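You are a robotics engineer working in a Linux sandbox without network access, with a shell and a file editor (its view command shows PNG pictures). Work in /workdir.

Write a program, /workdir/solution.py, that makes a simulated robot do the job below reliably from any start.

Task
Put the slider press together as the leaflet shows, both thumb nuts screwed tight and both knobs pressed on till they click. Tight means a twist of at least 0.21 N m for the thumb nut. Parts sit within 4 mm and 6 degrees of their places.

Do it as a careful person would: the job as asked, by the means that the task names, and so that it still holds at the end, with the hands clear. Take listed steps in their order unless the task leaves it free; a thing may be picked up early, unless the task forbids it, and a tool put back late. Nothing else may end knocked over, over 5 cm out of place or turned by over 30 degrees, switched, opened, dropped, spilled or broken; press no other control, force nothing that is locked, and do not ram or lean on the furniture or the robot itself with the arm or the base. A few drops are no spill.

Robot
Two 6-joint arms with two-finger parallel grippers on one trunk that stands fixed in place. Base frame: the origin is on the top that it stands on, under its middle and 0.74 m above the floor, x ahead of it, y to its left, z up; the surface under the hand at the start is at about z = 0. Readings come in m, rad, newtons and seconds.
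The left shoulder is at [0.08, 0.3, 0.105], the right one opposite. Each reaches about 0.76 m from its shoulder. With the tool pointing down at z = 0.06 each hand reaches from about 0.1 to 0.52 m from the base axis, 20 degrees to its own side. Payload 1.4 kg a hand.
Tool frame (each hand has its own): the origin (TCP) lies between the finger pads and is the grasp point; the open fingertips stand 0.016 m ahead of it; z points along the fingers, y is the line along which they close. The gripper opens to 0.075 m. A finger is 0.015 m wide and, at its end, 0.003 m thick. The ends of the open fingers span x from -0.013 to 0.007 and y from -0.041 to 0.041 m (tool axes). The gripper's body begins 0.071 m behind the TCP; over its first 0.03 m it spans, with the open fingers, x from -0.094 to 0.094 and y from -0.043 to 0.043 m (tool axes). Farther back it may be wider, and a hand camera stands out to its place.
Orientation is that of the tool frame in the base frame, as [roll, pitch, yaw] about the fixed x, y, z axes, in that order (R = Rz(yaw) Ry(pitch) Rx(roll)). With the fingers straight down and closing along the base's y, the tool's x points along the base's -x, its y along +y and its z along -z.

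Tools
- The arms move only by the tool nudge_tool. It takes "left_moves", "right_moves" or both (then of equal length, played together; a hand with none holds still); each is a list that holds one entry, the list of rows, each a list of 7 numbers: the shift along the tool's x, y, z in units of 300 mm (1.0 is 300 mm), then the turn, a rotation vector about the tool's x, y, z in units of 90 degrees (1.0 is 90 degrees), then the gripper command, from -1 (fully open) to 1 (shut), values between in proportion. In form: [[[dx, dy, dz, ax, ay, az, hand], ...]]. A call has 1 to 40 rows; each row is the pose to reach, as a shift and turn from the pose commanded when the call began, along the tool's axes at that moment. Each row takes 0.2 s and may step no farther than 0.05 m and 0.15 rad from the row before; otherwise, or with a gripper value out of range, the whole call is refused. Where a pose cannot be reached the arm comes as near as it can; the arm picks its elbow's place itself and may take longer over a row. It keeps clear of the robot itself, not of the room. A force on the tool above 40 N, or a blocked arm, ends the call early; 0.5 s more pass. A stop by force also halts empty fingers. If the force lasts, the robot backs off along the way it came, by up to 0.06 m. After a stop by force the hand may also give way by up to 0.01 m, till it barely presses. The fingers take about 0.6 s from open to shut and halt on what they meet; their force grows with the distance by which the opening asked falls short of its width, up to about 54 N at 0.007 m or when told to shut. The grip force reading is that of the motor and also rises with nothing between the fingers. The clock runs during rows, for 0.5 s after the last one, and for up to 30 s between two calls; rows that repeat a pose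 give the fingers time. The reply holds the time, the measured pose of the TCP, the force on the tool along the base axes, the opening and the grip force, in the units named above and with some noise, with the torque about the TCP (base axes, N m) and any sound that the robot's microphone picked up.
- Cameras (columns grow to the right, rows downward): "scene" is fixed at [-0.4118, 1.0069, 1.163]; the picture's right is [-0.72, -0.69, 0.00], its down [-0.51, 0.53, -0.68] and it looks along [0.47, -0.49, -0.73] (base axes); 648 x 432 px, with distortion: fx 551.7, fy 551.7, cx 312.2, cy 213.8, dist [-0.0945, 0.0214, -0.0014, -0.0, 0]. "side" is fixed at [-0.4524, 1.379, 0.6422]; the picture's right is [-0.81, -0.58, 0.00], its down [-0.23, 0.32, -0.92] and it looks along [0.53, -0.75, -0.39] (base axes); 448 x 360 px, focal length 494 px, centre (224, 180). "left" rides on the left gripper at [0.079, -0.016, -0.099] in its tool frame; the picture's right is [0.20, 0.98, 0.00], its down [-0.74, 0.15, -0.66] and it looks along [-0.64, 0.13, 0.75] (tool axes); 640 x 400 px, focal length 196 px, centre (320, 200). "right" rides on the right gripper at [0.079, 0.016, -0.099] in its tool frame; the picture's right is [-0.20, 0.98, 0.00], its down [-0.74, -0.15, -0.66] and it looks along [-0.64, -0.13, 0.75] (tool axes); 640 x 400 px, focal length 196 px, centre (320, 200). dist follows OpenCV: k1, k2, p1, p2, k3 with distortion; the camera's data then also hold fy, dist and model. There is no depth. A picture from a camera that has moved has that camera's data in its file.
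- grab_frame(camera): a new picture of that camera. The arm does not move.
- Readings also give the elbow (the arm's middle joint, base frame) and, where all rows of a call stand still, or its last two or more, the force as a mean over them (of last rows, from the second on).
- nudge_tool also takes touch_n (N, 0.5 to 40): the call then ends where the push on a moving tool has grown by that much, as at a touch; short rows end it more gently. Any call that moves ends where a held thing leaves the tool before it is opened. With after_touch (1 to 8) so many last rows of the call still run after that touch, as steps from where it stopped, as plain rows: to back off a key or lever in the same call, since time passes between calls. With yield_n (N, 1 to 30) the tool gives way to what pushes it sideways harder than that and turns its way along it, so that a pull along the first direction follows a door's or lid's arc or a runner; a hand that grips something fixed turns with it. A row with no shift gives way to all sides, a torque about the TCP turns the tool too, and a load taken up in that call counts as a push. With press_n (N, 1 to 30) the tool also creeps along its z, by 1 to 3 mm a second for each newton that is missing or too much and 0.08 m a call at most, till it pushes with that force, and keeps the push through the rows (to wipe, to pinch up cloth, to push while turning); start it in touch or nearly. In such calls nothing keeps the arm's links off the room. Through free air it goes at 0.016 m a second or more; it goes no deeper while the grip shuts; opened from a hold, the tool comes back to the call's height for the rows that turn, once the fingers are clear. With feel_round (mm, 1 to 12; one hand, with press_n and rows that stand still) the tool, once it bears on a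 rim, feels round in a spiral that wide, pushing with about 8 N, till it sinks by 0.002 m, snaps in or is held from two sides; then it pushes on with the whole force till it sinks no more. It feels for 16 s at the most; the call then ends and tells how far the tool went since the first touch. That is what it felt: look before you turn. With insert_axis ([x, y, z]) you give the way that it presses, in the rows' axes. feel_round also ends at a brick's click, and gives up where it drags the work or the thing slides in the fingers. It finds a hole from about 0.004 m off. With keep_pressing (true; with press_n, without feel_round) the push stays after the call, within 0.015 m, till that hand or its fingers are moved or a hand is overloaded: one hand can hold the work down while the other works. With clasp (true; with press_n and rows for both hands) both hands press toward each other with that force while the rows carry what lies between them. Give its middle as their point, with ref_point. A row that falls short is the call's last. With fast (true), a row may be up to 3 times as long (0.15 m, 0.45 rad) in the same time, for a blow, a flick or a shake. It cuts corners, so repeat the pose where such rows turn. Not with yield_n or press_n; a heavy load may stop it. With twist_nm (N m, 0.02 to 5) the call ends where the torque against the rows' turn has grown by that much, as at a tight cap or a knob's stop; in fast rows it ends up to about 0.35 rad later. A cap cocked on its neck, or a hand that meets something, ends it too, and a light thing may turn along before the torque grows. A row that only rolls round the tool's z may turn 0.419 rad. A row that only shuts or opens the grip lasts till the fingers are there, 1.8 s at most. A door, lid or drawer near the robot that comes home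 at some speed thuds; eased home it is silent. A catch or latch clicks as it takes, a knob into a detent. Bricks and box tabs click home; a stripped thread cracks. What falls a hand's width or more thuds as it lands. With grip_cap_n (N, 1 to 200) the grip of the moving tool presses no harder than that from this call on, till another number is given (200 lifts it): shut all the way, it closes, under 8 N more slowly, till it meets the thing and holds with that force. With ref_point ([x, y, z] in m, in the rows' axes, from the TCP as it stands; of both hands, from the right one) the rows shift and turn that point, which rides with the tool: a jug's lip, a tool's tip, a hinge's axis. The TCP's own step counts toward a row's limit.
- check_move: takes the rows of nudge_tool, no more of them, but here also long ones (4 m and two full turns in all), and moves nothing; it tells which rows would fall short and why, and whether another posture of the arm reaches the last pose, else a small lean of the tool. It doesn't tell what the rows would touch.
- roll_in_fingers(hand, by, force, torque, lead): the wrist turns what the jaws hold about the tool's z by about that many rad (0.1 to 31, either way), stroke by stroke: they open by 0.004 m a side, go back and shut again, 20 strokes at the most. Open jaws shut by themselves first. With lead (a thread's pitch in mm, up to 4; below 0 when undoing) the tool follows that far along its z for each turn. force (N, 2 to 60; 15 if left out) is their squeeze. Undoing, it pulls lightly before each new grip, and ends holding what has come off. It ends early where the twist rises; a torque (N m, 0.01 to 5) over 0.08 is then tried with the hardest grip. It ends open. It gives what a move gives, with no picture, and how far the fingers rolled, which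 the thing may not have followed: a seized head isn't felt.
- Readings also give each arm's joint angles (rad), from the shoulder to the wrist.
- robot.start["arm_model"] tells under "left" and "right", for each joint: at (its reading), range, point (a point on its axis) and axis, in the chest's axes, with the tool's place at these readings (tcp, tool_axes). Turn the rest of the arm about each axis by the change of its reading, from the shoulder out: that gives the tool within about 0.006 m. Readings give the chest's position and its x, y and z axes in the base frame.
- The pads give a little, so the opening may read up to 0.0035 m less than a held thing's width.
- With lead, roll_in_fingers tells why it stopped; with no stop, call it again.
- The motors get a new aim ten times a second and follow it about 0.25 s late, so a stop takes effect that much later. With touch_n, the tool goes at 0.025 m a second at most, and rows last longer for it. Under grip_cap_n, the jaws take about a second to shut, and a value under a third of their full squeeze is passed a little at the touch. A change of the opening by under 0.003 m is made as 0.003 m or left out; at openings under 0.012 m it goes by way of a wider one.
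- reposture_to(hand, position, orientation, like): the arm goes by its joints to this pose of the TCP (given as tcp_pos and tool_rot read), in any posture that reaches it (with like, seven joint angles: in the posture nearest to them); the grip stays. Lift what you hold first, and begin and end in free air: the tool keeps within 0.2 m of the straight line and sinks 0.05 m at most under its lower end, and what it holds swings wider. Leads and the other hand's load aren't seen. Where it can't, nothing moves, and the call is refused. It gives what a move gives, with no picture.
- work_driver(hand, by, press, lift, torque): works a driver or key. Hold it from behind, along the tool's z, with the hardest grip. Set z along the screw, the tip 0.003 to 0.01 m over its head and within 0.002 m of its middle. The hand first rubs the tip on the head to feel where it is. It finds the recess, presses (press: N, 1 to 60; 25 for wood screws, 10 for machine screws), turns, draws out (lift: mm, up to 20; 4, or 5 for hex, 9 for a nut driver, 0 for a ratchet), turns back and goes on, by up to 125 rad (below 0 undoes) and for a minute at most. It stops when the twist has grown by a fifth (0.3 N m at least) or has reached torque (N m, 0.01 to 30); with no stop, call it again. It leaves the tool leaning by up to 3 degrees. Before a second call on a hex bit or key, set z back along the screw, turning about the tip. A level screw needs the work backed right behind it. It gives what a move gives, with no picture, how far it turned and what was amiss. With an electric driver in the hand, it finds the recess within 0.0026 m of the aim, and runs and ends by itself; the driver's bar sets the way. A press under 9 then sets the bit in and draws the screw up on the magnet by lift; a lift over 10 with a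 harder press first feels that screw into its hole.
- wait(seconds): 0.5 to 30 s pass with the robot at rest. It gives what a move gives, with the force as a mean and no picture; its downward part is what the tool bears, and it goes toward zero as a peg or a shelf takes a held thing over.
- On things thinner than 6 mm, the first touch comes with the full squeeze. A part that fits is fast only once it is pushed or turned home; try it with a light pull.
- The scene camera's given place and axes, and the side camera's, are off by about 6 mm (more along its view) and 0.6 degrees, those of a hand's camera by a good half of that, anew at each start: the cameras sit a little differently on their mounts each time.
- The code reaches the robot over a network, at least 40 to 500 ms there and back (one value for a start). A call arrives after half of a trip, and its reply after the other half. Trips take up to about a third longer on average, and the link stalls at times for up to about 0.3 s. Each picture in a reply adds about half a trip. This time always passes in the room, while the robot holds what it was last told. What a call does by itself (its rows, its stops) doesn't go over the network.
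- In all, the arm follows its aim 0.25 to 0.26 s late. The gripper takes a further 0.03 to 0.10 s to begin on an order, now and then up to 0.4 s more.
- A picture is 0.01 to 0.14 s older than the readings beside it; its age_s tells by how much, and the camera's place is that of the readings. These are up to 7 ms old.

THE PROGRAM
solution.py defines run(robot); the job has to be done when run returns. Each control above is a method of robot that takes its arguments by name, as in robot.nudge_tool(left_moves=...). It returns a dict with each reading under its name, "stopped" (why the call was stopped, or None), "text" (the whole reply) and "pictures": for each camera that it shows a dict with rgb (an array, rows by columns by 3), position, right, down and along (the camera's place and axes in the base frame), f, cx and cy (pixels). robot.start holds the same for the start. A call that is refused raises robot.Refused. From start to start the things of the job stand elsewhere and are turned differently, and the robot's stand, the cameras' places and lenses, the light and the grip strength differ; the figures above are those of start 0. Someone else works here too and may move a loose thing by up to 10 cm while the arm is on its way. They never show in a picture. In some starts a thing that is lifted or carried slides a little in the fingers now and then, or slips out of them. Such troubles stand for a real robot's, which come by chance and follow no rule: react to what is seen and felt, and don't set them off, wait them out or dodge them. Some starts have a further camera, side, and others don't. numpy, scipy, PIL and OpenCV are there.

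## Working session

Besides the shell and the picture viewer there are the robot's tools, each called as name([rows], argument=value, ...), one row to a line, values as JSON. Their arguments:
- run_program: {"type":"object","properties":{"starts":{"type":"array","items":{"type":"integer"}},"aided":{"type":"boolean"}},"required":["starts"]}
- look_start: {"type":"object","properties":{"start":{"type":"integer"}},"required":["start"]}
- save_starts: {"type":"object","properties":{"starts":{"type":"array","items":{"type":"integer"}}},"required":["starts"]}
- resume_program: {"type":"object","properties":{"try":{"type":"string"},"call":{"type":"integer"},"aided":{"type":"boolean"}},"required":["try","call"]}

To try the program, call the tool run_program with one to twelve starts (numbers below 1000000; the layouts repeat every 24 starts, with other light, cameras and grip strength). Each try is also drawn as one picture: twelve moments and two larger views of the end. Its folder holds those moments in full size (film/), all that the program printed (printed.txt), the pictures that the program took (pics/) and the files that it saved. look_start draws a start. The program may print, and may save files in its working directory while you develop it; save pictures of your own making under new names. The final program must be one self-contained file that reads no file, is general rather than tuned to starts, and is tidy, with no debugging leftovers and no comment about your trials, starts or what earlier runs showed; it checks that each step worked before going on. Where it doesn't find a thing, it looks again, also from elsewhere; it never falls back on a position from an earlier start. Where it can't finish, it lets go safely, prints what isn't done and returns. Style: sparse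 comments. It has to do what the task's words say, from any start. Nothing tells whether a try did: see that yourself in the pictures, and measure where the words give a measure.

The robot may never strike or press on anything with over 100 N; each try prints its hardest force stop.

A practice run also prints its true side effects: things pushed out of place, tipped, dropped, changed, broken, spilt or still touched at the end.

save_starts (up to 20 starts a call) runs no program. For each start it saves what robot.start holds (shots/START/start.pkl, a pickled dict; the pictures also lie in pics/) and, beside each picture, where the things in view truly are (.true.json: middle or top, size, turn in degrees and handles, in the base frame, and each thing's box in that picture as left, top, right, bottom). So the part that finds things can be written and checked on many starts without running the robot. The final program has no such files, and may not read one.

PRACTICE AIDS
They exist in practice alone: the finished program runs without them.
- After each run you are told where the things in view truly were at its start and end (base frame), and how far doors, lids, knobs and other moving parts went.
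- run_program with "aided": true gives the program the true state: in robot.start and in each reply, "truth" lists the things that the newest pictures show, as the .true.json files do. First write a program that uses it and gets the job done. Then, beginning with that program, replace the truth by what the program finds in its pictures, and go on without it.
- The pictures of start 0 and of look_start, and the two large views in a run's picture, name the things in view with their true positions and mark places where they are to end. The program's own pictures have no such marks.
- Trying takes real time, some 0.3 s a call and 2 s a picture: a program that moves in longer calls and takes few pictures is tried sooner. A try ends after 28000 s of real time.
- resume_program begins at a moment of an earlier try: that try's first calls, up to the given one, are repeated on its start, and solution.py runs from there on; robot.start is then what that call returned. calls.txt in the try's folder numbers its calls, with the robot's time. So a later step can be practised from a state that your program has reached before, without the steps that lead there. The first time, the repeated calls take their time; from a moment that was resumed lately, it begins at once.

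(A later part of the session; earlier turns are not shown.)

```bash
cd /workdir && cat src/e_parts.py src/f_world.py src/g_motion.py src/h_fit.py
```

```text
# ---------------------------------------------------------------- parts
# A part's origin is the middle of its underside when it stands as the leaflet shows it.

class Round:
    """A turned part: its section as (radius, height) in mm, up the outside and down the bore."""

    def __init__(self, name, colour, outside, bore=()):
        self.name, self.colour = name, colour
        self.outside = np.array(outside) / 1000
        self.section = np.vstack([self.outside, np.array(bore or [(0, outside[-1][1]), (0, outside[0][1])]) / 1000])
        self.radius, self.height = self.outside.max(0)
        a = np.arange(16) * np.pi / 8
        self.hull = np.vstack([np.c_[r * np.cos(a), r * np.sin(a), z + 0 * a] for p, q in zip(self.outside, self.outside[1:])
                               for r, z in np.linspace(p, q, 2 + int(norm(q - p) / .02))])
        self.hull = np.unique(self.hull, axis=0)
        z = np.linspace(self.outside[0, 1], self.height, 60)
        self.bulk = UP * np.average(z, weights=np.interp(z, *self.outside.T[::-1]) ** 3)
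        self.outlines = {}

    def rests(self):
        """The tilts at which it can lie on a flat top."""
        rim = np.vstack([self.outside, self.outside * [-1, 1]])
        rim = rim[cv2.convexHull(np.float32(rim), returnPoints=False).ravel()]
        return sorted(abs(np.arctan2(q[1] - p[1], q[0] - p[0])) for p, q in zip(rim, np.roll(rim, -1, 0))
                      if p[0] + q[0] >= 0 and norm(q - p) > (.015 if self.height > .1 else .004))

    def distance(self, X):
        r, z = np.hypot(X[..., 0], X[..., 1]), X[..., 2]
        return np.min([corner_distance(r - max(r0, r1), np.abs(z - (z0 + z1) / 2) - (z1 - z0) / 2)
                       for (r0, z0), (r1, z1) in zip(self.outside, self.outside[1:]) if z1 > z0], 0)

    def top(self, X):
        r = np.hypot(X[..., 0], X[..., 1])[..., None]
        over = (r >= self.section[-1, 0]) & (r < self.outside[:, 0])
        return np.where(over, self.outside[:, 1], -np.inf).max(-1)

    def hides(self, X, eye):
        d = eye - X
        dz = np.where(np.abs(d[:, 2]) < 1e-7, 1e-7, d[:, 2])
        (r0, z0), (r1, z1) = self.section.T[..., None], np.roll(self.section, -1, 0).T[..., None]
        ends = np.stack([z0 - X[:, 2] - 1e-7, z1 - X[:, 2] + 1e-7]) / dz
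        # Along each ray, within each band of the section: the squared radius less that of the band's cone.
        slope = (r1 - r0) / (ends[1] - ends[0])
        first = r0 - slope * ends[0]
        a, b, c = np.sum(d[:, :2] ** 2, 1), np.sum(X[:, :2] * d[:, :2], 1), np.sum(X[:, :2] ** 2, 1)
        t0, t1 = np.clip(ends.min(0), 0, 1), np.clip(ends.max(0), 0, 1)
        t = np.stack([t0, t1, np.clip((slope * first - b) / (a - slope ** 2 + 1e-15), t0, t1)])
        beyond = a * t * t + 2 * b * t + c - (first + slope * t) ** 2
        return np.any((t1 > t0) & (beyond.min(0) < 0) & (beyond.max(0) > 0), 0)

    def outline(self, eye):
        key = round(np.log(norm(eye)) / .1), round(np.arctan2(np.hypot(*eye[:2]), eye[2]) / .035)
        if key not in self.outlines:
            away, polar = np.exp(key[0] * .1), key[1] * .035 + 1e-3
            self.outlines[key] = np.float32(self.trace(away * np.array([np.sin(polar), 0, np.cos(polar)]), max(.002, away / 70)))
        return self.outlines[key] @ about(2, -np.arctan2(eye[1], eye[0]))

    def trace(self, eye, step):
        along = unit(np.roll(self.section, -1, 0) - self.section)
        faces = along[:, ::-1] * [1, -1]
        corners = unit(faces + np.roll(faces, 1, 0))
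        pieces = []
        for (r, z), (out, up) in zip(self.section, corners):
            if r > 0:
                X, m = circle_outline([0, 0, z], r, eye, int(np.clip(6.3 * r / step, 8, 40)))
                pieces.append((X, m, X * [1, 1, 0] * out / r + up * UP))
        for p, q, (out, up) in zip(self.outside, self.outside[1:], faces):
            turn = (p[0] * out - up * (eye[2] - p[1])) / (out * np.hypot(*eye[:2]) + 1e-9)
            if abs(turn) < .9 and norm(q - p) > .003:
                r, z = np.linspace(p, q, 3 + int(norm(q - p) / step / 1.5))[1:-1].T[..., None]
                for a in np.arctan2(eye[1], eye[0]) + np.arccos(turn) * np.array([-1, 1]):
                    radial = np.array([np.cos(a), np.sin(a), 0])
                    pieces.append((r * radial + z * UP, *[out * radial + up * UP + 0 * z] * 2))
        X, m, lift = (np.vstack(p) for p in zip(*pieces))
        seen = ~self.hides(X + 1e-4 * lift, eye)
        return X[seen], m[seen]


class Block:
    def __init__(self, name, half, height, colour=None, holes=(), rounding=ROUNDING):
        self.name, self.half, self.height, self.colour, self.holes = name, np.array(half), height, colour, holes
        self.radius, self.rounding, self.bulk = norm(half), rounding, height / 2 * UP
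        steps = [np.linspace(-h, h, 2 + int(h / .008)) for h in half]
        self.hull = np.stack(np.meshgrid(*steps, [0, height]), -1).reshape(-1, 3)

    def rests(self):
        return [0.]

    def distance(self, X):
        flat = corner_distance(np.abs(X[..., 0]) - self.half[0], np.abs(X[..., 1]) - self.half[1])
        for y, r in self.holes:
            flat = np.maximum(flat, r - np.hypot(X[..., 0], X[..., 1] - y))
        return corner_distance(flat, np.abs(X[..., 2] - self.height / 2) - self.height / 2)

    def top(self, X):
        return np.where(np.all(np.abs(X[..., :2]) < self.half - .002, -1), self.height, -np.inf)

    def hides(self, X, eye):
        d = eye - X
        ends = (np.array([[*-self.half, 0], [*self.half, self.height]])[:, None] - X) / np.where(d == 0, 1e-9, d)
        return np.maximum(ends.min(0).max(1), 0) < np.minimum(ends.max(0).min(1), 1)

    def outline(self, eye):
        if eye[2] < self.height / 2:
            X, m = self.outline(eye * [1, 1, -1] + self.height * UP)
            return X * [1, 1, -1] + self.height * UP, m * [1, 1, -1]
        step = max(.002, norm(eye) / 70)
        pieces = [slab_outline(self.half, 0, self.height, self.rounding, eye, 1.5 * step)]
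        for y, r in self.holes:
            X, m = circle_outline([0, y, self.height], r, eye, int(np.clip(6.3 * r / step, 10, 24)))
            pieces.append((X, -m))
        return tuple(np.vstack(p) for p in zip(*pieces))


def corner_distance(a, b):
    return np.hypot(np.maximum(a, 0), np.maximum(b, 0)) + np.minimum(np.maximum(a, b), 0)


POST_Y, POST_SHOULDER, POST_TOP = .106, .103, .129
DISC = Round('disc', 'white', [(25.5, 0), (25.5, 12)])
RING = Round('ring', None, [(29.85, 0), (29.85, 42)], [(27.35, 42), (27.35, 0)])
PLUNGER = Round('plunger', 'white', [(25.7, 0), (25.7, 12.4), (5.95, 12.4), (5.95, 104.4), (4.4, 106.3)])
NUT = Round('thumb nut', None, [(7.5, 0), (7.5, 4.2), (13.4, 4.2), (14.9, 5.2), (14.9, 15)], [(4.3, 15), (4.3, 0)])
BUSH = Round('bush', 'yellow', [(8, 0), (9.8, 1.6), (9.8, 12), (13.45, 12), (14, 12.55), (14, 21.45), (13.45, 22)],
             [(7.1, 22), (7.1, 0)])
KNOB = Round('knob', 'black', [(8.9, 0), (11.8, 2.5), (11.8, 17.2), (16.6, 20.1), (16.6, 29.9), (13.95, 34)],
             [(0, 34), (0, 14), (6.5, 14), (6.5, 0)])
BRIDGE = Block('bridge', (.018, .124), .012, 'red',
               [(-POST_Y, .0047), (-PAD_Y, .0102), (PAD_Y, .0102), (POST_Y, .0047)], .001)
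POST = Round('post', None, [(8, 19), (8, 103), (3.9, 103), (3.9, 127.5), (2.9, 129)])
PAD = Round('pad', None, [(25.7, 19), (25.7, 25), (3, 25), (3, 29)])
KIT = [DISC, DISC, RING, RING, PLUNGER, PLUNGER, BRIDGE, NUT, NUT, BUSH, BUSH, KNOB, KNOB]


class Thing:
    def __init__(self, shape, T):
        self.shape, self.T = shape, T
        self.size = np.hypot(shape.radius, shape.height / 2)
        self.fitted, self.likeness = False, 1.

    @property
    def axis(self):
        return self.T[:3, 2]

    @property
    def stands(self):
        """Whether it is known well and stands on an end."""
        return self.likeness > .8 and abs(self.axis[2]) > .999

    @property
    def middle(self):
        return apply(self.T, [0, 0, self.shape.height / 2])

    @property
    def centre(self):
        return apply(self.T, self.shape.bulk)

    @property
    def bounds(self):
        X = apply(self.T, self.shape.hull)
        return X.min(0) - .002, X.max(0) + .002

    def distance(self, X):
        return self.shape.distance(apply(inv(self.T), X))

    def may_hide(self, other, eye):
        return capsule_distance(self.middle, eye, other.middle) < self.size + other.size

    def hides(self, X, eye):
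        back = inv(self.T)
        return self.shape.hides(apply(back, X + .0008 * unit(eye - X)), apply(back, eye))


# ---------------------------------------------------------------- collisions

WALL_X, BENCH_FRONT, BENCH_HALF, REACH = .77, -.06, .63, .67
MAST = Thing(Round('mast', None, [(55, 0), (55, 800)]), np.eye(4))
ARM_FOOT = Block('foot plate', (.021, .092), .048), Round('foot', None, [(44, 0), (44, 101)])
PLATE = Block('base plate', BASE_HALF, BASE_TOP - BASE_BOTTOM)
LEAFLET, LEAFLET_SLOPE = Block('leaflet', (.162, .21), .1), deg(55.3)


class World:
    """Everything that the arms must keep clear of."""

    def __init__(self):
        self.arms, self.heard = [], ''
        self.base, self.fixed, self.leaflet, self.press, self.boards, self.parts = None, [MAST], [], [], [], []

    @property
    def things(self):
        return self.fixed + self.leaflet + self.boards + self.press + self.parts

    @property
    def assembly(self):
        return self.press + [part for part in self.parts if part.fitted]

    def loose(self, shape=None):
        return [part for part in self.parts if not part.fitted and shape in (None, part.shape)]

    def set_base(self, T):
        for thing in self.assembly:
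            thing.T = T @ inv(self.base) @ thing.T
        self.base = T
        self.press = [Thing(PLATE, shifted(T, BASE_BOTTOM * UP))] + [
            Thing(shape, T @ pose(p=[0, side * y, 0])) for shape, y in ((POST, POST_Y), (PAD, PAD_Y)) for side in (-1, 1)]

    def missing(self):
        shapes = list(KIT)
        for part in self.parts:
            shapes.remove(part.shape)
        return shapes

    def gaps(self, X, radii=0., ignore=(), reach=.05):
        """Distances of balls from the room and the things in it; exact up to reach."""
        radii = np.broadcast_to(radii, X.shape[:-1])
        gap = np.minimum(X[..., 2], WALL_X - X[..., 0]) - radii
        x, y, z = (np.ascontiguousarray(c) for c in np.moveaxis(X, -1, 0))
        for thing in self.things:
            if thing not in ignore:
                (x0, y0, _), (x1, y1, z1) = thing.bounds
                near = np.maximum(np.maximum(np.maximum(x0 - x, x - x1), np.maximum(y0 - y, y - y1)), z - z1) < radii + reach
                if near.any():
                    gap[near] = np.minimum(gap[near], thing.distance(X[near]) - radii[near])
        return gap

    def floor(self, X):
        """The height of what a loose part would lie on at these places."""
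        height = np.zeros(X.shape[:-1])
        for thing in self.boards + self.assembly:
            near = np.hypot(*np.moveaxis(X[..., :2] - thing.T[:2, 3], -1, 0)) < thing.shape.radius
            if near.any():
                height[near] = np.maximum(height[near], thing.T[2, 3] + thing.shape.top(apply(inv(thing.T), X[near])))
        return height

    def level(self, places, radius):
        return np.ptp(self.floor(places[..., None, :] + circle_outline(0, radius, UP)[0]), axis=-1) == 0

    def on_bench(self, X, margin=0.):
        reached = np.min([norm(X - arm.foot[:3, 3], axis=-1) for arm in self.arms], 0) < REACH
        return reached & (X[..., 0] > BENCH_FRONT + margin) & (np.abs(X[..., 1] - self.base[1, 3]) < BENCH_HALF - margin)

    def lay(self, shape, R, places):
        """The poses of a shape, turned by R, let down with its bulk over each place."""
        hull = (shape.hull - shape.bulk) @ R.T
        hull = hull[hull[:, 2] < hull[:, 2].min() + BASE_TOP]
        places = np.atleast_2d(places) * [1, 1, 0]
        heights = (self.floor(places[:, None] + hull) - hull[:, 2]).max(1)
        return pose(R, places + heights[:, None] * UP - R @ shape.bulk)


def capsule_distance(X, a, b):
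    d = b - a
    t = np.clip(np.sum((X - a) * d, -1, keepdims=True) / np.sum(d * d, -1, keepdims=True), 0, 1)
    return norm(X - a - t * d, axis=-1)


class Body(Kinematics):
    """An arm's shape, and ways through the room for it."""

    def __init__(self, start, name, world):
        super().__init__(start, name)
        self.world = world
        self.held, self.in_hand, self.gripped = None, None, None
        self.parked = np.array([self.side * 1.3, -.1, 1.55, 1., 0, 0])
        self.barred = [np.full(6, 9.)]
        world.arms.append(self)

    def skeleton(self, j):
        """The tool's pose, and the joints' points followed by two in the motor that stands out ahead of the wrist."""
        T, points, axes = chain(self.true_joints(j))
        wrist, hub = points[..., 3:4, :], points[..., 4:5, :]
        motor = hub + [[.06], [.03]] * axes[..., 4:5, :] + [[0], [.47]] * (wrist - hub)
        return self.true_foot() @ T, apply(self.true_foot(), np.concatenate([points, motor], -2))

    def from_barred(self, j):
        """How far joints are from those at which the arm has been stopped."""
        return norm(j[..., None, :] - self.barred, axis=-1).min(-1)

    def leeway(self, j):
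        """The robot itself keeps the open hand, as it reads, well off the arms' feet: the room left, reckoned warily."""
        T, hand, room = self.foot @ chain(j)[0], self.hand_balls(OPEN), np.ones(len(j))
        for arm in self.world.arms:
            near = norm(T[:, :3, 3] - arm.foot[:3, 3], axis=1) < .28
            if near.any():
                X = apply(T[near], hand[:, :3]) - arm.foot[:3, 3]
                room[near] = .4 * ((np.minimum(*(shape.distance(X) for shape in ARM_FOOT)) - hand[:, 3]).min(1) - .015)
        return room

    def clearance(self, j, width, ignore=(), load=None, reach=.05):
        """The least gap between the arm, with the load's points (tool frame), and anything else."""
        T, P = self.skeleton(np.atleast_2d(j))
        hand = self.hand_balls(width)
        if load is not None:
            hand = np.vstack([hand, np.c_[load, np.zeros(len(load))]])
        s = np.linspace(1, 0, 6, endpoint=False)[:, None]
        links = [P[:, None, k] * (1 - s) + P[:, None, k + 1] * s for k in (2, 1)]
        X = np.concatenate([apply(T, hand[:, :3]), P[:, 6:]] + links, 1)
        radii = np.r_[hand[:, 3], [.046] * 2, [.048] * 12]
        gap = self.world.gaps(X, radii, (*ignore, self.held), reach)
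        n = len(hand)
        own = capsule_distance(X[:, :n], P[:, None, 1], P[:, None, 2]) - .045 - radii[:n]
        gap = np.minimum(np.minimum(gap.min(1), own.min(1)), self.leeway(np.atleast_2d(j)))
        for other in self.world.arms:
            if other is not self:
                U, Q = other.skeleton(other.parked)
                Q = np.vstack([Q[:5], apply(U, [[0, 0, -.09], [0, 0, 0]])])
                big = radii > .005
                for a, b, thickness in zip(Q, Q[1:], (.06, .06, .06, .06, .1, .1)):
                    gap = np.minimum(gap, (capsule_distance(X[:, big], a, b) - radii[big]).min(1) - thickness)
        return gap

    def load(self):
        return None if self.held is None else apply(self.in_hand, self.held.shape.hull)

    def between(self, a, b, step):
        """Joint rows from a to b in which neither the elbow nor any part of the hand goes much farther than step."""
        probe = chain(a + (b - a) * np.linspace(0, 1, 9)[:, None])[0]
        turns = np.arccos(np.clip((np.sum(probe[1:, :3, :3] * probe[:-1, :3, :3], (1, 2)) - 1) / 2, -1, 1))
        length = 8 * np.maximum(norm(np.diff(probe[:, :3, 3], axis=0), axis=1), .36 * turns).max()
        length = max(length, .6 * np.abs(b - a)[1:3].max())
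        return a + (b - a) * np.linspace(0, 1, 2 + int(length / step))[1:, None]

    def route(self, start, goal, width, ignore=(), margin=.025):
        """Joint waypoints to the goal that keep the margin, or near both ends what gap these leave."""
        load, rng = self.load(), np.random.default_rng(0)
        ends = np.array([start, goal])
        end_gaps, end_poses = self.clearance(ends, width, ignore, load), self.tool_pose(ends)
        marks = np.array([[0, 0, 0], [.085, 0, -.1], [-.09, 0, -.07]])

        def free(j):
            away = norm(apply(self.tool_pose(j), marks)[:, None] - apply(end_poses, marks), axis=-1).max(-1)
            needed = np.minimum(margin, (end_gaps - .002 + .1 * np.maximum(away - .02, 0)).min(1))
            unbarred = self.from_barred(j) > min(.25, self.from_barred(ends).min() - .03)
            return unbarred & (self.clearance(j, width, ignore, load, margin) > needed)

        nodes, known = ends, {}
        for spread in (0, .25, .5, .9):
            if spread:
                lifted = [self.joints(shifted(T, z * UP)) for T in end_poses for z in (.03, .07, .12)]
                mix = rng.choice([0, 0, .3, .5, .7, 1, 1], 80)[:, None]
                extra = start + (goal - start) * mix + spread * (rng.normal(size=(80, 6)) * [.4, .4, .5, .5, .4, 1]
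                                                                 - [0, .6, .4, 0, 0, 0])
                extra = np.vstack([lifted, extra])
                extra = extra[self.spare(extra) > .02]
                nodes = np.vstack([nodes, extra[free(extra)][:30]]) if len(extra) else nodes
            cost = norm((nodes[:, None] - nodes) * [2, 2, 1.5, 1, 1, .5], axis=-1) + .1
            for _ in range(150):
                for (a, b), good in known.items():
                    if not good:
                        cost[a, b] = cost[b, a] = 0
                length, before = dijkstra(cost, indices=0, return_predecessors=True)
                if np.isinf(length[1]):
                    break
                way = [1]
                while way[0]:
                    way.insert(0, before[way[0]])
                for a, b in zip(way, way[1:]):
                    if (a, b) not in known:
                        known[a, b] = free(self.between(nodes[a], nodes[b], .018)).all()
                    if not known[a, b]:
                        break
                else:
                    return nodes[way[1:]]
        if margin > .01:
            return self.route(start, goal, width, ignore, .008)
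        raise Trouble(f'no free way for the {self.name} arm')


# ---------------------------------------------------------------- motion

SHAKE = np.array([.009, .011, -.012, .012, .012, .013])
STIFFNESS = np.array([80., 80, 80, 10, 10, 10])
BRIDGE_WEIGHT = 2.7


class Arm(Body):
    def __init__(self, robot, name, world):
        super().__init__(robot.start, name, world)
        self.robot = robot
        self.aim, self.lead = self.j.copy(), 0.
        self.opening, self.held_width = OPEN, 0.
        self.reply = robot.start

    @property
    def T(self):
        return self.tool_pose(self.j, self.swung)

    def take(self, reply):
        self.reply = reply
        for arm in self.world.arms:
            arm.read(reply)
        self.world.heard += str(reply.get('heard') or '')
        if self.held is not None:
            self.held.T = self.T @ self.in_hand
            if 'left the tool' in (reply.get('stopped') or '') or self.width < self.held_width - .006:
                part, self.held, self.aim, self.lead = self.held, None, self.j.copy(), 0.
                raise Lost(part, 'slipped out of the fingers')

    def give(self, j, force):
        """How far the soft joints give under an upward force on the held part."""
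        T, points, axes = chain(j)
        return force * jacobian(points, axes, (T @ self.in_hand)[..., :3, 3])[..., 2, :] / STIFFNESS

    def play(self, path, opening=None, **options):
        """Runs joint rows, aiming higher with the heavy bridge; gives the reason if they were cut short."""
        path = np.vstack([self.between(a, b, .045) for a, b in zip([self.aim, *path], path)])
        self.opening = self.opening if opening is None else opening
        hand = float(np.clip(1 - 2 * self.opening / OPEN, -1, 1))
        while len(path):
            rows, lead = [], self.give(path, BRIDGE_WEIGHT) if self.held and self.held.shape is BRIDGE else 0 * path
            for D in inv(chain(self.aim + self.lead)[0]) @ chain((path + lead)[:40])[0]:
                turn = rotvec(D[:3, :3])
                rows.append([*(D[:3, 3] / .3).tolist(), *(turn / (np.pi / 2)).tolist(), hand])
                if norm(turn) > 2:
                    break
            try:
                self.take(self.robot.nudge_tool(**{self.name + '_moves': [rows]}, **options))
            except self.robot.Refused as refusal:
                raise Trouble(f'a move was refused: {refusal}') from refusal
            self.aim, self.lead, path = path[len(rows) - 1].copy(), lead[len(rows) - 1], path[len(rows):]
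            cut = self.reply['stopped'] or next((key for key in self.reply if 'out of reach' in key or 'leant on' in key), None)
            if cut:
                self.aim, self.lead = self.j.copy(), 0.
                return cut

    def follow(self, path, opening=None):
        """Runs joint rows that ought to be free; where they are not, the arm will keep away from now on."""
        cut = self.play(path, opening)
        if cut:
            self.barred.append(self.j.copy())
            raise Trouble(f'the {self.name} arm was stopped: {cut}')

    def travel(self, goal, opening=None, ignore=()):
        """Goes to the joint readings goal along a free way."""
        opening = self.opening if opening is None else opening
        width = self.width if self.held else max(opening, self.width)
        way = [self.aim, *self.route(self.j, goal, width, ignore)]
        step = .03 if self.held else .04
        self.follow(np.vstack([self.between(a, b, step) for a, b in zip(way, way[1:])]), opening)

    def settle(self, goal, within, size=1.):
        """Works the joints free of their friction with a dying shake about the goal."""
        for attempt in range(3):
            centre = goal if attempt == 0 else self.aim + .7 * (goal - self.j)
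            self.follow([centre + size * SHAKE * (1 - k / 12) * (-1) ** k for k in range(13)])
            miss = motion(self.tool_pose(goal), self.tool_pose(self.j))
            if norm(miss[:3] * [1, 1, .7]) < within:
                break
        self.aim = goal.copy()

    def glide(self, goal, step=.008):
        self.follow(self.between(self.aim, goal, step))

    def reach(self, T):
        j = self.joints(T)
        if self.spare(j) < 0:
            raise Trouble(f'the {self.name} arm does not reach there')
        return j

    def line(self, shift, step=.01):
        """Joint rows that shift the tool in a straight line."""
        T = self.tool_pose(self.aim)
        s = np.linspace(0, 1, 2 + int(norm(shift) / step))[1:, None]
        path = self.joints(shifted(T, s * shift))
        return path[np.cumprod(self.spare(path) > -.001) > 0]

    def lift(self, height, step=.01):
        """Goes up by height, backing along the fingers where it cannot go straight."""
        top = self.tool_pose(self.aim)[2, 3] + height
        for slant in (0, 1):
            T = self.tool_pose(self.aim)
            way = unit(UP - 3 * slant * T[:3, 2])
            path = self.line(way * (top - T[2, 3]) / way[2], step) if top > T[2, 3] + .002 else []
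            if len(path) and (not slant or self.clearance(path, self.width, load=self.load()).min() > .002):
                self.play(path)

    def outlook(self, T, width):
        """Joints for a pose that stands back from T, above the loose parts, and overlooks its grasp point."""
        for lean in (0, .2, .4):
            for back in (.11, .07, .15):
                outward = unit((T[:3, 3] - self.foot[:3, 3]) * [1, 1, 0])
                U = pose(rot(lean * np.cross(outward, UP)) @ T[:3, :3], T[:3, 3]) @ pose(p=-back * UP)
                U[2, 3] = max(U[2, 3], SAFE_HEIGHT)
                j, ahead = self.joints(U), apply(inv(U), T[:3, 3])
                if -.03 < ahead[0] < .055 and self.spare(j) > .03 and self.clearance(j, width, load=self.load())[0] > .012:
                    return j

    def lower(self, goal, top, bottom):
        """Goes down through the joints goal(height), wiggling a little so that nothing sticks."""
        heights = np.linspace(top, bottom, 2 + int(abs(top - bottom) / .001))
        self.follow([goal(z) + .5 * SHAKE * (-1) ** k for k, z in enumerate(heights)] + [goal(bottom)])

    def bear_down(self, j, force):
        """Pushes the held part straight down from the joints j, aiming each soft joint beyond them by its share."""
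        aim = j - self.give(j, force)
        return self.play([*self.between(self.aim, aim, .003), aim, aim])

    def ease_down(self):
        """Drops the side load on a held part that has caught on an edge, and shakes it down with a light push."""
        for _ in range(2):
            aim = self.j - self.give(self.j, 3)
            self.follow([aim + .6 * SHAKE * (1 - k / 10) * (-1) ** k for k in range(11)])

    def set_grip(self, opening):
        self.play([self.aim] * 2, opening)

    def release(self, gap):
        self.held = None
        self.set_grip(min(self.width + gap, OPEN))

    def look(self):
        return View(self, self.robot.grab_frame(camera=self.name)['pictures'][self.name])


# ---------------------------------------------------------------- measuring parts

def find_outline(thing, view, reach, others=()):
    """The thing's outline points (own frame) with their edges in the picture, and how many could be seen."""
    X, m = thing.shape.outline(apply(inv(thing.T), view.eye))
    W = apply(thing.T, X)
    uv, n, strength, seen = view.find_edges(W, m @ thing.T[:3, :3].T, reach)
    for other in others:
        if other is not thing and other.may_hide(thing, view.eye):
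            seen &= ~other.hides(W, view.eye)
    good = seen & (strength > 5)
    return X[good], uv[good], n[good], strength[good], seen.sum()


def fit(things, views, expected, spread, reaches, others=()):
    """Moves things as one body until their outlines lie on the edges in the views.

    expected is a frame on that body, whose place is known to spread along and about its own axes.
    Gives the frame's new pose.
    """
    frame = expected
    prior = np.kron(np.eye(2), expected[:3, :3].T) / np.array(spread)[:, None]
    for reach in reaches:
        found = [(thing, view, find_outline(thing, view, reach, others)) for thing in things for view in views]
        for _ in range(3):
            rows = [np.c_[prior, prior @ motion(expected, frame)]]
            for thing, view, (X, uv, n, strength, _) in found:
                W = apply(thing.T, X)
                r, g = view.misfit(W, uv, n)
                noise = max(.4, reach / 4)
                weight = np.sqrt(np.minimum(strength / 20, 1)) / (2 * noise * (1 + (r / noise / 2) ** 2))
                rows.append(np.c_[by_motion(g, W, frame[:3, 3]), r] * weight[:, None])
            J = np.vstack(rows)
            step = moved(frame, -np.linalg.lstsq(J[:, :6], J[:, 6], rcond=None)[0]) @ inv(frame)
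            frame = step @ frame
            for thing in things:
                thing.T = step @ thing.T
    return frame


def agreement(thing, views, others=()):
    """The share of the thing's visible outline that lies on edges."""
    hits, total = 0, 0
    for view in views:
        X, uv, n, strength, seen = find_outline(thing, view, 2, others)
        r = view.misfit(apply(thing.T, X), uv, n)[0]
        hits, total = hits + np.sum(np.exp(-(r / .9) ** 2) * ramp(strength, 3, 12)), total + seen
    return hits / max(total, 20)
```

```bash
cd /workdir && cat src/i_find.py src/j_plan.py
```

```text
# ---------------------------------------------------------------- finding things

PANEL = Block('panel', (.0335, .069), .0002, 'red', rounding=0)
# The leaflet's red panel and its body, from the middle of its lower edge.
TO_PANEL = pose(about(1, -LEAFLET_SLOPE)) @ pose(p=[.0555, -.101, 0])
TO_BODY = pose(about(1, -LEAFLET_SLOPE)) @ pose(p=[.167, 0, -.099])
FOUND = .6
GROOVES = .008, .0169


def find_leaflet(views):
    grid, best = TableGrid(.008), (.3, None)
    inner = [(x, y, 0) for x in (-.025, .025) for y in np.linspace(-.06, .06, 5)]
    outer = [(x, y, 0) for x in (-.044, .044) for y in (-.06, 0, .06)] + [(x, y, 0) for x in (-.025, .025) for y in (-.08, .08)]
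    points = apply(TO_PANEL, inner + outer)
    votes = {z: vote(views, grid.at(z), 'red') for z in set(points[:, 2])}
    for yaw in deg(np.arange(-40, 41, 2)):
        cells = np.round(points @ about(2, yaw).T / grid.step).astype(int)
        seen = [np.roll(votes[z], (-i, -j), (0, 1)) for z, (i, j, _) in zip(points[:, 2], cells)]
        score = np.mean(seen[:len(inner)], 0) - np.mean(seen[len(inner):], 0)
        if score.max() > best[0]:
            best = score.max(), pose(about(2, yaw), grid.at(0)[np.unravel_index(score.argmax(), score.shape)])
    if best[1] is not None:
        panel = Thing(PANEL, best[1] @ TO_PANEL)
        frame = fit([panel], best_views(views, panel.middle), best[1], [.005, .005, 1e-4, 1e-4, 1e-4, .05], (5, 3, 2))
        return Thing(LEAFLET, frame @ TO_BODY)


def best_views(views, spot, count=5):
    around = spot + .015 * np.vstack([np.eye(3), -np.eye(3)])
    return sorted((view for view in views if view.sees(around).mean() > .8 and norm(view.eye - spot) < .55),
                  key=lambda view: norm(view.eye - spot))[:count]


def busy_spots(views, least):
    """Places where the views agree on edges of several directions, the busiest first."""
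    grid, total, weight = TableGrid(.003), 0, 0
    X = grid.at(.012)
    for view in views:
        uv = view.project(X)
        free = cv2.erode(sample(view.free, uv), np.ones((5, 5))) > .99
        a, b, c = gradients(sample(view.rgb, uv))
        a, b, c, share = (cv2.GaussianBlur(np.float32(t), (0, 0), 3.3) for t in (*(free / (a + c + 64) * [a, b, c]), free))
        minor = ((a + c) / 2 - np.hypot((a - c) / 2, b)) / np.maximum(share, .1)
        w = ramp(share, .5, .9) * ramp(norm(X - view.eye, axis=-1), .6, .25) ** 2
        total, weight = total + w * np.log(minor + .005), weight + w
    busy = np.exp((total + .1 * np.log(.005)) / (weight + .1))
    X, busy = X[busy > least], busy[busy > least]
    while len(X):
        spot = X[busy.argmax()]
        yield spot
        far = norm(X - spot, axis=1) > .022
        X, busy = X[far], busy[far]


def gradients(image):
    x, y = cv2.Sobel(image, -1, 1, 0) / 8, cv2.Sobel(image, -1, 0, 1) / 8
    return (x * x).sum(-1), (x * y).sum(-1), (y * y).sum(-1)


class Patch:
    """A spot's surroundings in a view, at one scale, with the edges sorted by direction."""
    HALF, PIXEL, WAYS = 96, .00125, 8

    def __init__(self, view, spot):
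        self.eye = view.eye
        self.R = turn_onto(UP, unit(spot - view.eye))
        self.f = norm(spot - view.eye) / self.PIXEL
        k = (np.arange(2 * self.HALF + 1) - self.HALF) / self.f
        uv = view.project(self.eye + np.stack([*np.meshgrid(k, k, indexing='xy'), np.ones((len(k),) * 2)], -1) @ self.R.T)
        self.free = cv2.erode(sample(view.free, uv), np.ones((5, 5)), borderValue=0) > .99
        a, b, c = gradients(sample(view.rgb, uv))
        strength, edges = ramp(np.sqrt(a + c), 1, 5) * self.free, []
        for way in np.arange(self.WAYS) * np.pi / self.WAYS:
            x, y = np.cos(way), np.sin(way)
            edge = np.float32(strength * ((a * x * x + 2 * b * x * y + c * y * y) / (a + c + 1e-6)) ** 6)
            edges.append(cv2.GaussianBlur(edge, (0, 0), 1.2) - .8 * cv2.GaussianBlur(edge, (0, 0), 6))
        self.edges = np.array(edges)

    def match(self, shape, poses):
        """For poses that are turned alike: the edges along the outline, and its visible length."""
        T = poses[len(poses) // 2]
        X, m = shape.outline((self.eye - T[:3, 3]) @ T[:3, :3])
        X, m = (Y[::1 + len(Y) // 80] @ T[:3, :3].T @ self.R for Y in (X, m))
        Y = X + ((poses[:, :3, 3] - self.eye) @ self.R)[:, None]
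        u, v = (np.clip(self.f * Y[..., k] / Y[..., 2] + self.HALF + .5, 0, 2 * self.HALF).astype(int) for k in (0, 1))
        way = np.round(np.arctan2(m[:, 1], m[:, 0]) / np.pi * self.WAYS).astype(int) % self.WAYS
        return np.array([self.edges[way, v, u].mean(1), self.free[v, u].mean(1)])


def attitudes(shape, freedom):
    """How a turned part may lie: on an end (freedom 0), also on its side (1), also leaning on something (2)."""
    step = .006 / np.hypot(shape.radius, shape.height / 2)
    lean = np.arange(step, max(.35, 2.2 * step), step)
    tilts = [tilt for tilt in shape.rests() if freedom or np.sin(tilt) < .01]
    if freedom > 1:
        tilts += list(lean) + list(np.pi - lean) * (shape is not PLUNGER)
    return [about(2, yaw) @ about(1, tilt) for tilt in tilts if shape not in (RING, DISC) or tilt < 2
            for yaw in np.linspace(0, 2 * np.pi, 1 + int(2 * np.pi * np.sin(tilt) / step), endpoint=False)]


def colour_share(part, views):
    X = apply(part.T, part.shape.bulk + .7 * (part.shape.hull - part.shape.bulk))
    maps = [sample(view.map(part.shape.colour or 'yellow'), view.project(X)[None])[0, view.sees(X)] for view in views]
    share = np.concatenate(maps + [[0]]).mean()
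    return ramp(share, .1, .5) if part.shape.colour else ramp(share, .5, .2)


def rests_flat(part, world):
    X = apply(part.T, part.shape.hull)
    X = X[X[:, 2] < X[:, 2].min() + .001]
    X = X[world.floor(X) > X[:, 2] - .002]
    return len(X) > 1 and cv2.pointPolygonTest(cv2.convexHull(np.float32(X[:, :2])), part.centre[:2].tolist(), True) > -.002


def bring_to_rest(part, views, world):
    """A part that nearly lies at rest on a flat top is taken to do so."""
    tilt = angle_between(part.axis, UP)
    rest = min(part.shape.rests(), key=lambda rest: abs(rest - tilt))
    R = rot((rest - tilt) * unit(np.cross(UP, part.axis))) @ part.T[:3, :3]
    trial = Thing(part.shape, world.lay(part.shape, R, part.centre)[0])
    if abs(rest - tilt) < .35 and rests_flat(trial, world):
        fit([trial], views, pose(p=trial.centre), [.003, .003, .0005, .005, .005, .1], (3, 2), world.things)
        benefit = .2 if world.level(part.centre, part.size) else .06
        if agreement(trial, views, world.things) > agreement(part, views, world.things) - benefit:
            part.T = trial.T


def flipped(part):
    return part.T @ pose(about(0, np.pi), part.shape.height * UP)


def grooved(disc, views):
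    """How much the disc's faces show grooves on its top and the pin's hole below, not the other way round."""
    total = 0
    for view in views:
        on_top = (view.eye - disc.middle) @ disc.axis > 0

        def shade(radius):
            X = apply(disc.T, circle_outline(on_top * DISC.height * UP, radius, UP)[0])
            return np.log(sample(view.rgb, view.project(X)[None])[0].sum(1) + 1), view.sees(X)

        def darker(radius, *beside):
            shades, seen = zip(*map(shade, (radius, *beside)))
            seen = np.all(seen, 0)
            return np.mean((np.mean(shades[1:], 0) - shades[0])[seen]) if seen.sum() > 8 else 0

        signs = sum(darker(r, r - .002, r + .002) for r in GROOVES) - .3 * darker(.002, .0055)
        total += signs * (view.eye - disc.middle) @ disc.axis / norm(view.eye - disc.middle) ** 3
    return total


def square(half, count):
    k = np.linspace(-half, half, count)
    return np.stack(np.meshgrid(k, k, [0]), -1).reshape(-1, 3)


def identify(spot, shapes, views, world, freedom):
    """For each shape that may lie near the spot: its likeliest pose, with its likeness."""
    views, near = best_views(views, spot), square(.015, 11)
    shapes = [shape for shape in shapes if views and not (shape.colour and vote(views, spot + near[None], shape.colour).max() < .3)]
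    patches, found = [Patch(view, spot) for view in views[:4] if shapes], {}

    def match(shape, poses):
        edges, length = sum(patch.match(shape, poses) for patch in patches)
        return edges / (length + .08 * len(patches))

    for shape in shapes:
        trials, chosen, middle = [], [], spot
        if shape.radius > .02:
            poses = world.lay(shape, np.eye(3), spot + square(.033, 23))
            middle = poses[match(shape, poses).argmax(), :3, 3]
        level = world.level(spot, shape.radius + .03)
        for R in attitudes(shape, freedom - (level and freedom == 2)):
            centre = middle if abs(R[2, 2]) > .9 else spot
            poses = shifted(world.lay(shape, R, centre)[0], near) if level else world.lay(shape, R, centre + near)
            score = match(shape, poses)
            trials.append((score.max(), Thing(shape, poses[score.argmax()])))
        trials.sort(key=lambda trial: -trial[0])
        for score, part in trials:
            if score > max(.1, .6 * trials[0][0]) and len(chosen) < 5 and all(part.axis @ c.axis < .93 for c in chosen):
                chosen.append(part)
        for part in chosen:
            fit([part], views, pose(p=part.centre), [.004, .004, .002, .15, .15, .15], (3, 2, 2), world.things)
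            bring_to_rest(part, views, world)
            if shape is DISC and grooved(part, views) < 0:
                part.T = flipped(part)
            edges = 1.9 * match(shape, part.T[None])[0] + .5 * agreement(part, views, world.things)
            part.likeness = edges * colour_share(part, views) * min(1, .7 + .1 * len(views))
            if not any(overlap(part, thing) for thing in world.things if thing not in world.boards):
                found[shape] = max(found.get(shape, part), part, key=lambda part: part.likeness)
    if DISC in found and PLUNGER in found and found[PLUNGER].likeness > .75 * found[DISC].likeness:
        del found[DISC]
    return list(found.values())


def find_bridge(views, world):
    grid, found = TableGrid(.005), []
    X = grid.at(.016)
    known = [thing for thing in world.things if thing.shape in (PLATE, LEAFLET)]
    votes = vote(views, X, 'red') * np.all([thing.distance(X) > .004 for thing in known], 0)
    for x, y, yaw in find_rectangles(grid, np.float32(votes), BRIDGE.half, 2, .015):
        near = best_views(views, np.array([x, y, .01]), 6)
        part = Thing(BRIDGE, world.lay(BRIDGE, about(2, yaw), [x, y, 0])[0])
        fit([part], near, pose(about(2, yaw), part.middle), [.005, .008, .004, .04, .03, .05], (6, 4, 3, 2), world.things)
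        bring_to_rest(part, near, world)
        part.likeness = 1.4 * agreement(part, near, world.things) * colour_share(part, near)
        found.append(part)
    return found


def overlap(a, b):
    if norm(a.middle - b.middle) > a.size + b.size:
        return False
    return min(a.distance(apply(b.T, b.shape.hull)).min(), b.distance(apply(a.T, a.shape.hull)).min(),
               a.distance(b.centre) - .006, b.distance(a.centre) - .006) < -.0045


def share_out(found, wanted):
    """The likeliest parts, at most one in a place and one for each wanted shape."""
    places = []
    for part in sorted((part for part in found if part.likeness > FOUND), key=lambda part: -part.likeness):
        place = next((place for place in places if overlap(place[0], part)), None)
        if place is None:
            places.append([part])
        else:
            place.append(part)
    best = [[next((part for part in place if part.shape is shape), None) for shape in wanted] for place in places]
    scores = np.reshape([[part.likeness if part else 0 for part in row] for row in best], (len(places), len(wanted)))
    return [best[i][k] for i, k in zip(*linear_sum_assignment(scores, maximize=True)) if scores[i, k]]


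def find_parts(views, world, around=np.zeros(3), within=np.inf):
    """Adds to the world those missing parts that the views show."""
    if BRIDGE in world.missing():
        world.parts += share_out(find_bridge(views, world), [BRIDGE])
    for freedom, least in ((0, .09), (2, .09), (3, .05)):
        wanted, found = [shape for shape in world.missing() if shape is not BRIDGE], []
        solid = [thing for thing in world.things if isinstance(thing.shape, Round) or thing.shape in (LEAFLET, BRIDGE)]
        for spot in busy_spots(views, least) if wanted else ():
            free = min(thing.distance(spot + [[0, 0, 0], [0, 0, .012]]).min() for thing in solid) > .003
            if free and world.on_bench(spot) and norm((spot - around)[:2]) < within:
                found += identify(spot, dict.fromkeys(wanted), views, world, freedom)
        for part in share_out([part for part in found if freedom or part.stands], wanted):
            others = identify(part.centre, [part.shape], views, world, max(freedom, 2))
            world.parts.append(max([part] + others, key=lambda other: other.likeness + .03 * (other is part)))


# ---------------------------------------------------------------- planning

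ANCHOR = np.array([0, 0, .01])
HOVER, SAFE_HEIGHT, GAP, NARROW_GAP = .03, .145, .016, .009
STRAIGHT_UP = pose(p=np.outer([0, .008, HOVER], UP))
TRANSFER, EASY = 3., 4.5
# Where the fingers' ends may take each part: height on its axis, width there and a cost. The bridge is also
# taken off its middle, or turned a quarter, by its two large holes.
HOLDS = {
    DISC: [(.0085, .051, 0), (.0105, .051, .15), (.0125, .051, .5), (.002, .051, .2)],
    RING: [(.026, .06, 0), (.034, .06, .15)],
    PLUNGER: [(.07, .012, 0), (.09, .012, .15), (.035, .012, .25)],
    BRIDGE: [(height, .036, cost + 40 * abs(along), along) for along in (0, -.022, .022, -.062, .062)
             for height, cost in ((.0085, 0), (.011, .15), (.013, .5))] + [(height, .067, .5, 0, np.pi / 2) for height in (.0115, .013, .0145)],
    NUT: [(.0105, .029, 0), (.013, .029, .2), (.006, .029, .2)],
    BUSH: [(.019, .027, 0), (.022, .027, .1), (.015, .027, .1), (.012, .027, .3), (.009, .027, .6)],
    KNOB: [(.024, .034, 0), (.028, .034, .15)],
}


class Grasps:
    """All ways to hold a shape: tool poses in its frame, by hold and by spin about its axis."""

    def __init__(self, shape):
        pitches, holds = deg(np.arange(-180, 180, 7.5)), [(*hold, 0, 0)[:5] for hold in HOLDS[shape]]
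        self.height, self.width, self.cost, self.along, turn = np.repeat(holds, len(pitches), 0).T
        self.pitch = np.tile(pitches, len(holds))
        self.spins = pose(about(2, deg(np.arange(0, 360, 180 if shape is BRIDGE else 10))))
        places = np.c_[0 * turn, self.along, self.height]
        self.poses = self.spins @ pose(tool(np.pi / 2 - turn, self.pitch), places)[:, None] @ pose(p=-ANCHOR)


GRASPS = {shape: Grasps(shape) for shape in HOLDS}


def tool_costs(arm, poses, widths, lifts=STRAIGHT_UP, gap=GAP, steepest=1.35, margin=.001):
    """What each tool pose costs, with the way up from it and the fingers open by gap; inf where it fails."""
    cost = np.full(poses.shape[:-2], np.inf)
    index = np.nonzero(-poses[..., 2, 2] > np.cos(steepest))
    poses, widths = poses[index], np.minimum(np.broadcast_to(widths, cost.shape)[index] + gap, OPEN)
    path = arm.joints(lifts @ poses[:, None])
    spare, room = arm.spare(path).min(1), np.ones(len(poses))
    good = (spare > .025 + 15 * margin) & (np.abs(path[..., 4]).max(1) < 1.1 - 100 * margin)
    good &= (apply(poses, FINGER_BALLS[:, :3])[..., 2].min(1) > 0) & (arm.from_barred(path).min(1) > .15)
    for width in np.unique(widths):
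        for k in range(len(lifts)):
            these = np.nonzero(good & (widths == width))[0]
            if len(these):
                free = arm.clearance(path[these, k], width, reach=.01)
                good[these] = free > margin + .0005 * (k > 0)
                room[these] = np.minimum(room[these], free if k else free + .004)
    j = path[:, 0]
    effort = (3 * (1 + poses[:, 2, 2]) + .3 * j[:, 4] ** 2 + .05 * j[:, 5] ** 2 + .5 * ramp(spare, .2, .04)
              + .6 * ramp(j[:, 2], 1.2, .5) + 1.5 * ramp(room, gap / 2.2, 0))
    cost[index] = np.where(good, effort, np.inf)
    return cost


def grasp_costs(arm, part, T, every=1, **how):
    """The cost of every grasp of the part if it stood at T."""
    grasps, was = GRASPS[part.shape], part.T
    part.T = T
    cost = tool_costs(arm, T @ grasps.poses[:, ::every], grasps.width[:, None], **how)
    part.T = was
    return cost + grasps.cost[:, None]


def free_places(world, part):
    """Level places with room around them, and how cramped each is."""
    X = TableGrid(.02).at(.025).reshape(-1, 3)
    X = X[world.on_bench(X, .08) & world.level(X, min(part.size, .04) + .012) & (world.floor(X) < BASE_TOP)]
    others = [thing for thing in world.things if thing is not part and thing not in world.boards]
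    low, high = (np.min([thing.distance(X + z * UP) for thing in others], 0) - min(part.size, .06) for z in (-.01, .075))
    roomy = low > .02
    return X[roomy], (ramp(low, .06, .01) + ramp(high, .12, .02))[roomy]


def falls_to(shape, tilt):
    """The tilt at which a part comes to rest when it is let go at this one."""
    def height(tilt):
        return -((shape.hull - shape.bulk) @ about(1, tilt)[2]).min()

    step = .02 * np.sign(height(tilt - .01) - height(tilt + .01))
    while height(tilt + step) < height(tilt):
        tilt += step
    return min(shape.rests(), key=lambda rest: abs(rest - abs(wrap(tilt))))


def stages(world, part):
    """Poses in which the part could be laid by on its way, each with the poses to let it go in."""
    shape, (places, cramped) = part.shape, free_places(world, part)
    feet = np.array([arm.foot[:3, 3] for arm in world.arms])
    reach = norm(places[:, None] - feet, axis=-1)
    cramped = cramped + .7 * norm(places - part.centre, axis=1) + .5 * norm(places - world.base[:3, 3], axis=1)
    nearest = norm(feet - part.centre, axis=1).argmin()
    wishes = [4 * np.abs(reach[:, nearest] - r) for r in (.38, .28)] + [4 * reach.max(1)] * 2
    wishes.append(4 * np.abs(reach[:, 1 - nearest] - .33) + 20 * ramp(reach[:, nearest], .5, .6))
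    tilt = angle_between(part.axis, UP)
    for k, wish in enumerate(wishes if len(places) else ()):
        place = places[(cramped + wish).argmin()]
        cramped = cramped + 2 * (norm(places - place, axis=1) < .06)
        bearing = np.arctan2(*(place - feet[nearest])[1::-1])
        for rest in shape.rests():
            if rest > tilt + .1 or rest > 2.5 or (rest and k > 1):
                continue
            tilts = [rest + off for off in (0, -.26, -.13, .13, .26) if not off or (
                tilt > .3 and (rest or off > 0) and falls_to(shape, rest + 1.5 * off) == rest)]
            turns = (0, .8, 1.6, 2.4) if shape is BRIDGE else (0, 1.57, 3.14, 4.71) if tilt > .3 else (0,)
            for turn in turns:
                poses = [world.lay(shape, about(2, bearing + turn) @ about(1, t), place)[0] for t in [rest] + tilts]
                if world.gaps(apply(poses[0], shape.hull) + .012 * UP, ignore=[part]).min() > .003:
                    yield poses[0], poses[1:]


class Move:
    """Taking a part by one grasp to its seat or, with a release pose, to where it is to rest."""

    def __init__(self, cost, part, arm, hold, spin, gap, release=None, rest=None):
        self.cost, self.part, self.arm, self.release, self.rest = cost, part, arm, release, rest
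        self.grasp, self.width = GRASPS[part.shape].poses[hold, spin], GRASPS[part.shape].width[hold]
        self.opening = min(self.width + gap, OPEN)


def plan(world, part, seat, by_stages, gap, margin=.001):
    """The first move on the part's cheapest way to its seat or, without one, to any free place."""
    def costs(T, **how):
        return np.array([grasp_costs(arm, part, T, **how) for arm in world.arms])

    first = costs(part.T, gap=gap, margin=margin)
    takes, targets = [first.min(2)], [()]
    puts = [2 * costs(world.base @ seat.local, **seat.access(world.base)).min(2) if seat else takes[0] + np.inf]
    every = 1 if part.shape is BRIDGE else 3
    for rest, releases in stages(world, part) if by_stages and np.isfinite(first).any() else ():
        take = costs(rest, every=every).min(2)
        for T in releases:
            off = angle_between(T[:3, 2], rest[:3, 2])
            takes.append(take)
            puts.append(costs(T, every=every).min(2) + 5 * off if off > .01 else take)
            targets.append((T, rest))
    steps = np.array(takes)[:, None] + np.array(puts) + TRANSFER
    remaining = np.r_[0, np.full(len(takes) - 1, np.inf if seat else 0)]
    for _ in range(5 if seat else 0):
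        remaining[1:] = (steps[1:].min((2, 3)) + remaining).min(1)
    total = steps[0] + remaining[:, None, None]
    target, arm, hold = np.unravel_index(total.argmin(), total.shape)
    return Move(total.min() - TRANSFER, part, world.arms[arm], hold, first[arm, hold].argmin(), gap, *targets[target])


def best_move(world, seat):
    """The next move towards filling the seat, if need be one that clears a neighbour away."""
    parts = world.loose(seat.shape)
    for enough, *how in ((EASY, False, GAP), (np.inf, True, GAP), (np.inf, True, NARROW_GAP), (np.inf, True, NARROW_GAP, -.0005)):
        move = min((plan(world, part, seat, *how) for part in parts), key=lambda move: move.cost)
        if move.cost < enough:
            return move
    hemmed = parts + [Thing(seat.shape, world.base @ seat.local)]
    gaps = {other: min(part.distance(other.centre) for part in hemmed if part is not other) - other.size for other in world.loose()}
    for other in sorted(gaps, key=gaps.get)[:3]:
        move = plan(world, other, None, True, NARROW_GAP)
        if gaps[other] < .08 and move.cost < np.inf:
            return move
    raise Lost(parts[seat.failures % len(parts)], 'lies where no hand can take it to the press')


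def vantages(world, spot, rng, count=3, tries=500):
    """Arms and their joints for close views of a spot from different sides."""
    options = []
    for arm in world.arms:
        R = tool(rng.uniform(-np.pi, np.pi, tries), rng.uniform(-.4, .8, tries))
        ahead = rng.uniform([0, -.03, .13], [.04, .03, .26], (tries, 3))
        T = pose(R, spot - np.sum(R * ahead[:, None], -1))
        j = arm.joints(T)
        good = np.nonzero((arm.spare(j) > .05) & (T[:, 2, 3] > SAFE_HEIGHT) & (np.abs(j[:, 4]) < .9))[0]
        for k in good[arm.clearance(j[good], OPEN) > .025] if len(good) else ():
            eye = apply(T[k], arm.camera_in_tool()[:3, 3])
            hidden = sum(thing.hides(spot + square(.012, 2) + .01 * UP, eye).mean() for thing in world.things
                         if thing.distance(spot) > .015 and capsule_distance(thing.middle, eye, spot) < thing.size)
            options.append([4 * norm(eye - spot) + 2 * hidden + norm(arm.foot[:3, 3] - spot), unit(eye - spot), arm, j[k]])
    for _ in range(count if options else 0):
        _, way, arm, j = min(options, key=lambda option: option[0])
        yield arm, j
        for option in options:
            option[0] += 1.5 * ramp(angle_between(option[1], way), .9, 0) + .3 * (option[2] is not arm)


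# For each part: its distance from the press's middle, its height when home and when merely laid on,
# and the heights at which it has to find its way over or into an earlier part.
SEATS = {
    DISC: (PAD_Y, PAD_TOP, PAD_TOP, [(.029, None)]),
    RING: (PAD_Y, BASE_TOP, BASE_TOP, [(.037, DISC)]),
    PLUNGER: (PAD_Y, .037, .037, [(.061, RING)]),
    BRIDGE: (0, POST_SHOULDER, POST_SHOULDER, [(.143, None), (POST_TOP, None)]),
    NUT: (POST_Y, .115, .1225, [(POST_TOP, None)]),
    BUSH: (PAD_Y, .103, .114, [(.143, PLUNGER)]),
    KNOB: (PAD_Y, .129, .131, [(.143, PLUNGER)]),
}


class Seat:
    def __init__(self, shape, side):
        y, self.home, self.laid, self.gates = SEATS[shape]
        self.shape, self.side, self.part, self.seen, self.failures = shape, side, None, np.inf, 0
        self.xy, self.hover = np.array([0, side * y]), self.gates[0][0] + .011
        self.local, self.done = self.at(self.xy, self.laid), False
        self.slack = min(.004, .55 * (self.gates[-1][0] - self.laid))
        self.name = shape.name if shape is BRIDGE else f'{"left" if side > 0 else "right"} {shape.name}'

    def at(self, xy, z):
        """The part's pose on its way down; the bridge leans while it is high up, where the wrist could not hold it level."""
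        return pose(about(1, -6.4 * max(z - .127, 0) * (self.shape is BRIDGE)), [*xy, z])

    def access(self, base):
        heights = np.r_[self.laid, np.linspace(self.laid + .008, self.hover, 3)]
        lifts = np.array([base @ self.at(self.xy, z) @ inv(base @ self.local) for z in heights])
        return dict(lifts=lifts, gap=NARROW_GAP, steepest=.85)

    def take(self, part, local, base):
        """Notes a part that has been seen to sit here."""
        self.part, self.seen, part.fitted = part, local[2, 3], True
        part.T = base @ pose(about(2, np.arctan2(local[1, 0], local[0, 0])), [*local[:2, 3], np.clip(self.seen, self.home, self.laid)])

    def holds(self, local):
        """Whether a part with this pose on the press has been laid on here."""
        if local is None:
            return False
        askew = local[2, 2] < np.cos(.09) or self.shape is BRIDGE and abs(local[0, 1]) > .03
        return norm(local[:2, 3] - self.xy) < .004 and self.home - .004 < local[2, 3] < self.laid + self.slack and not askew
```

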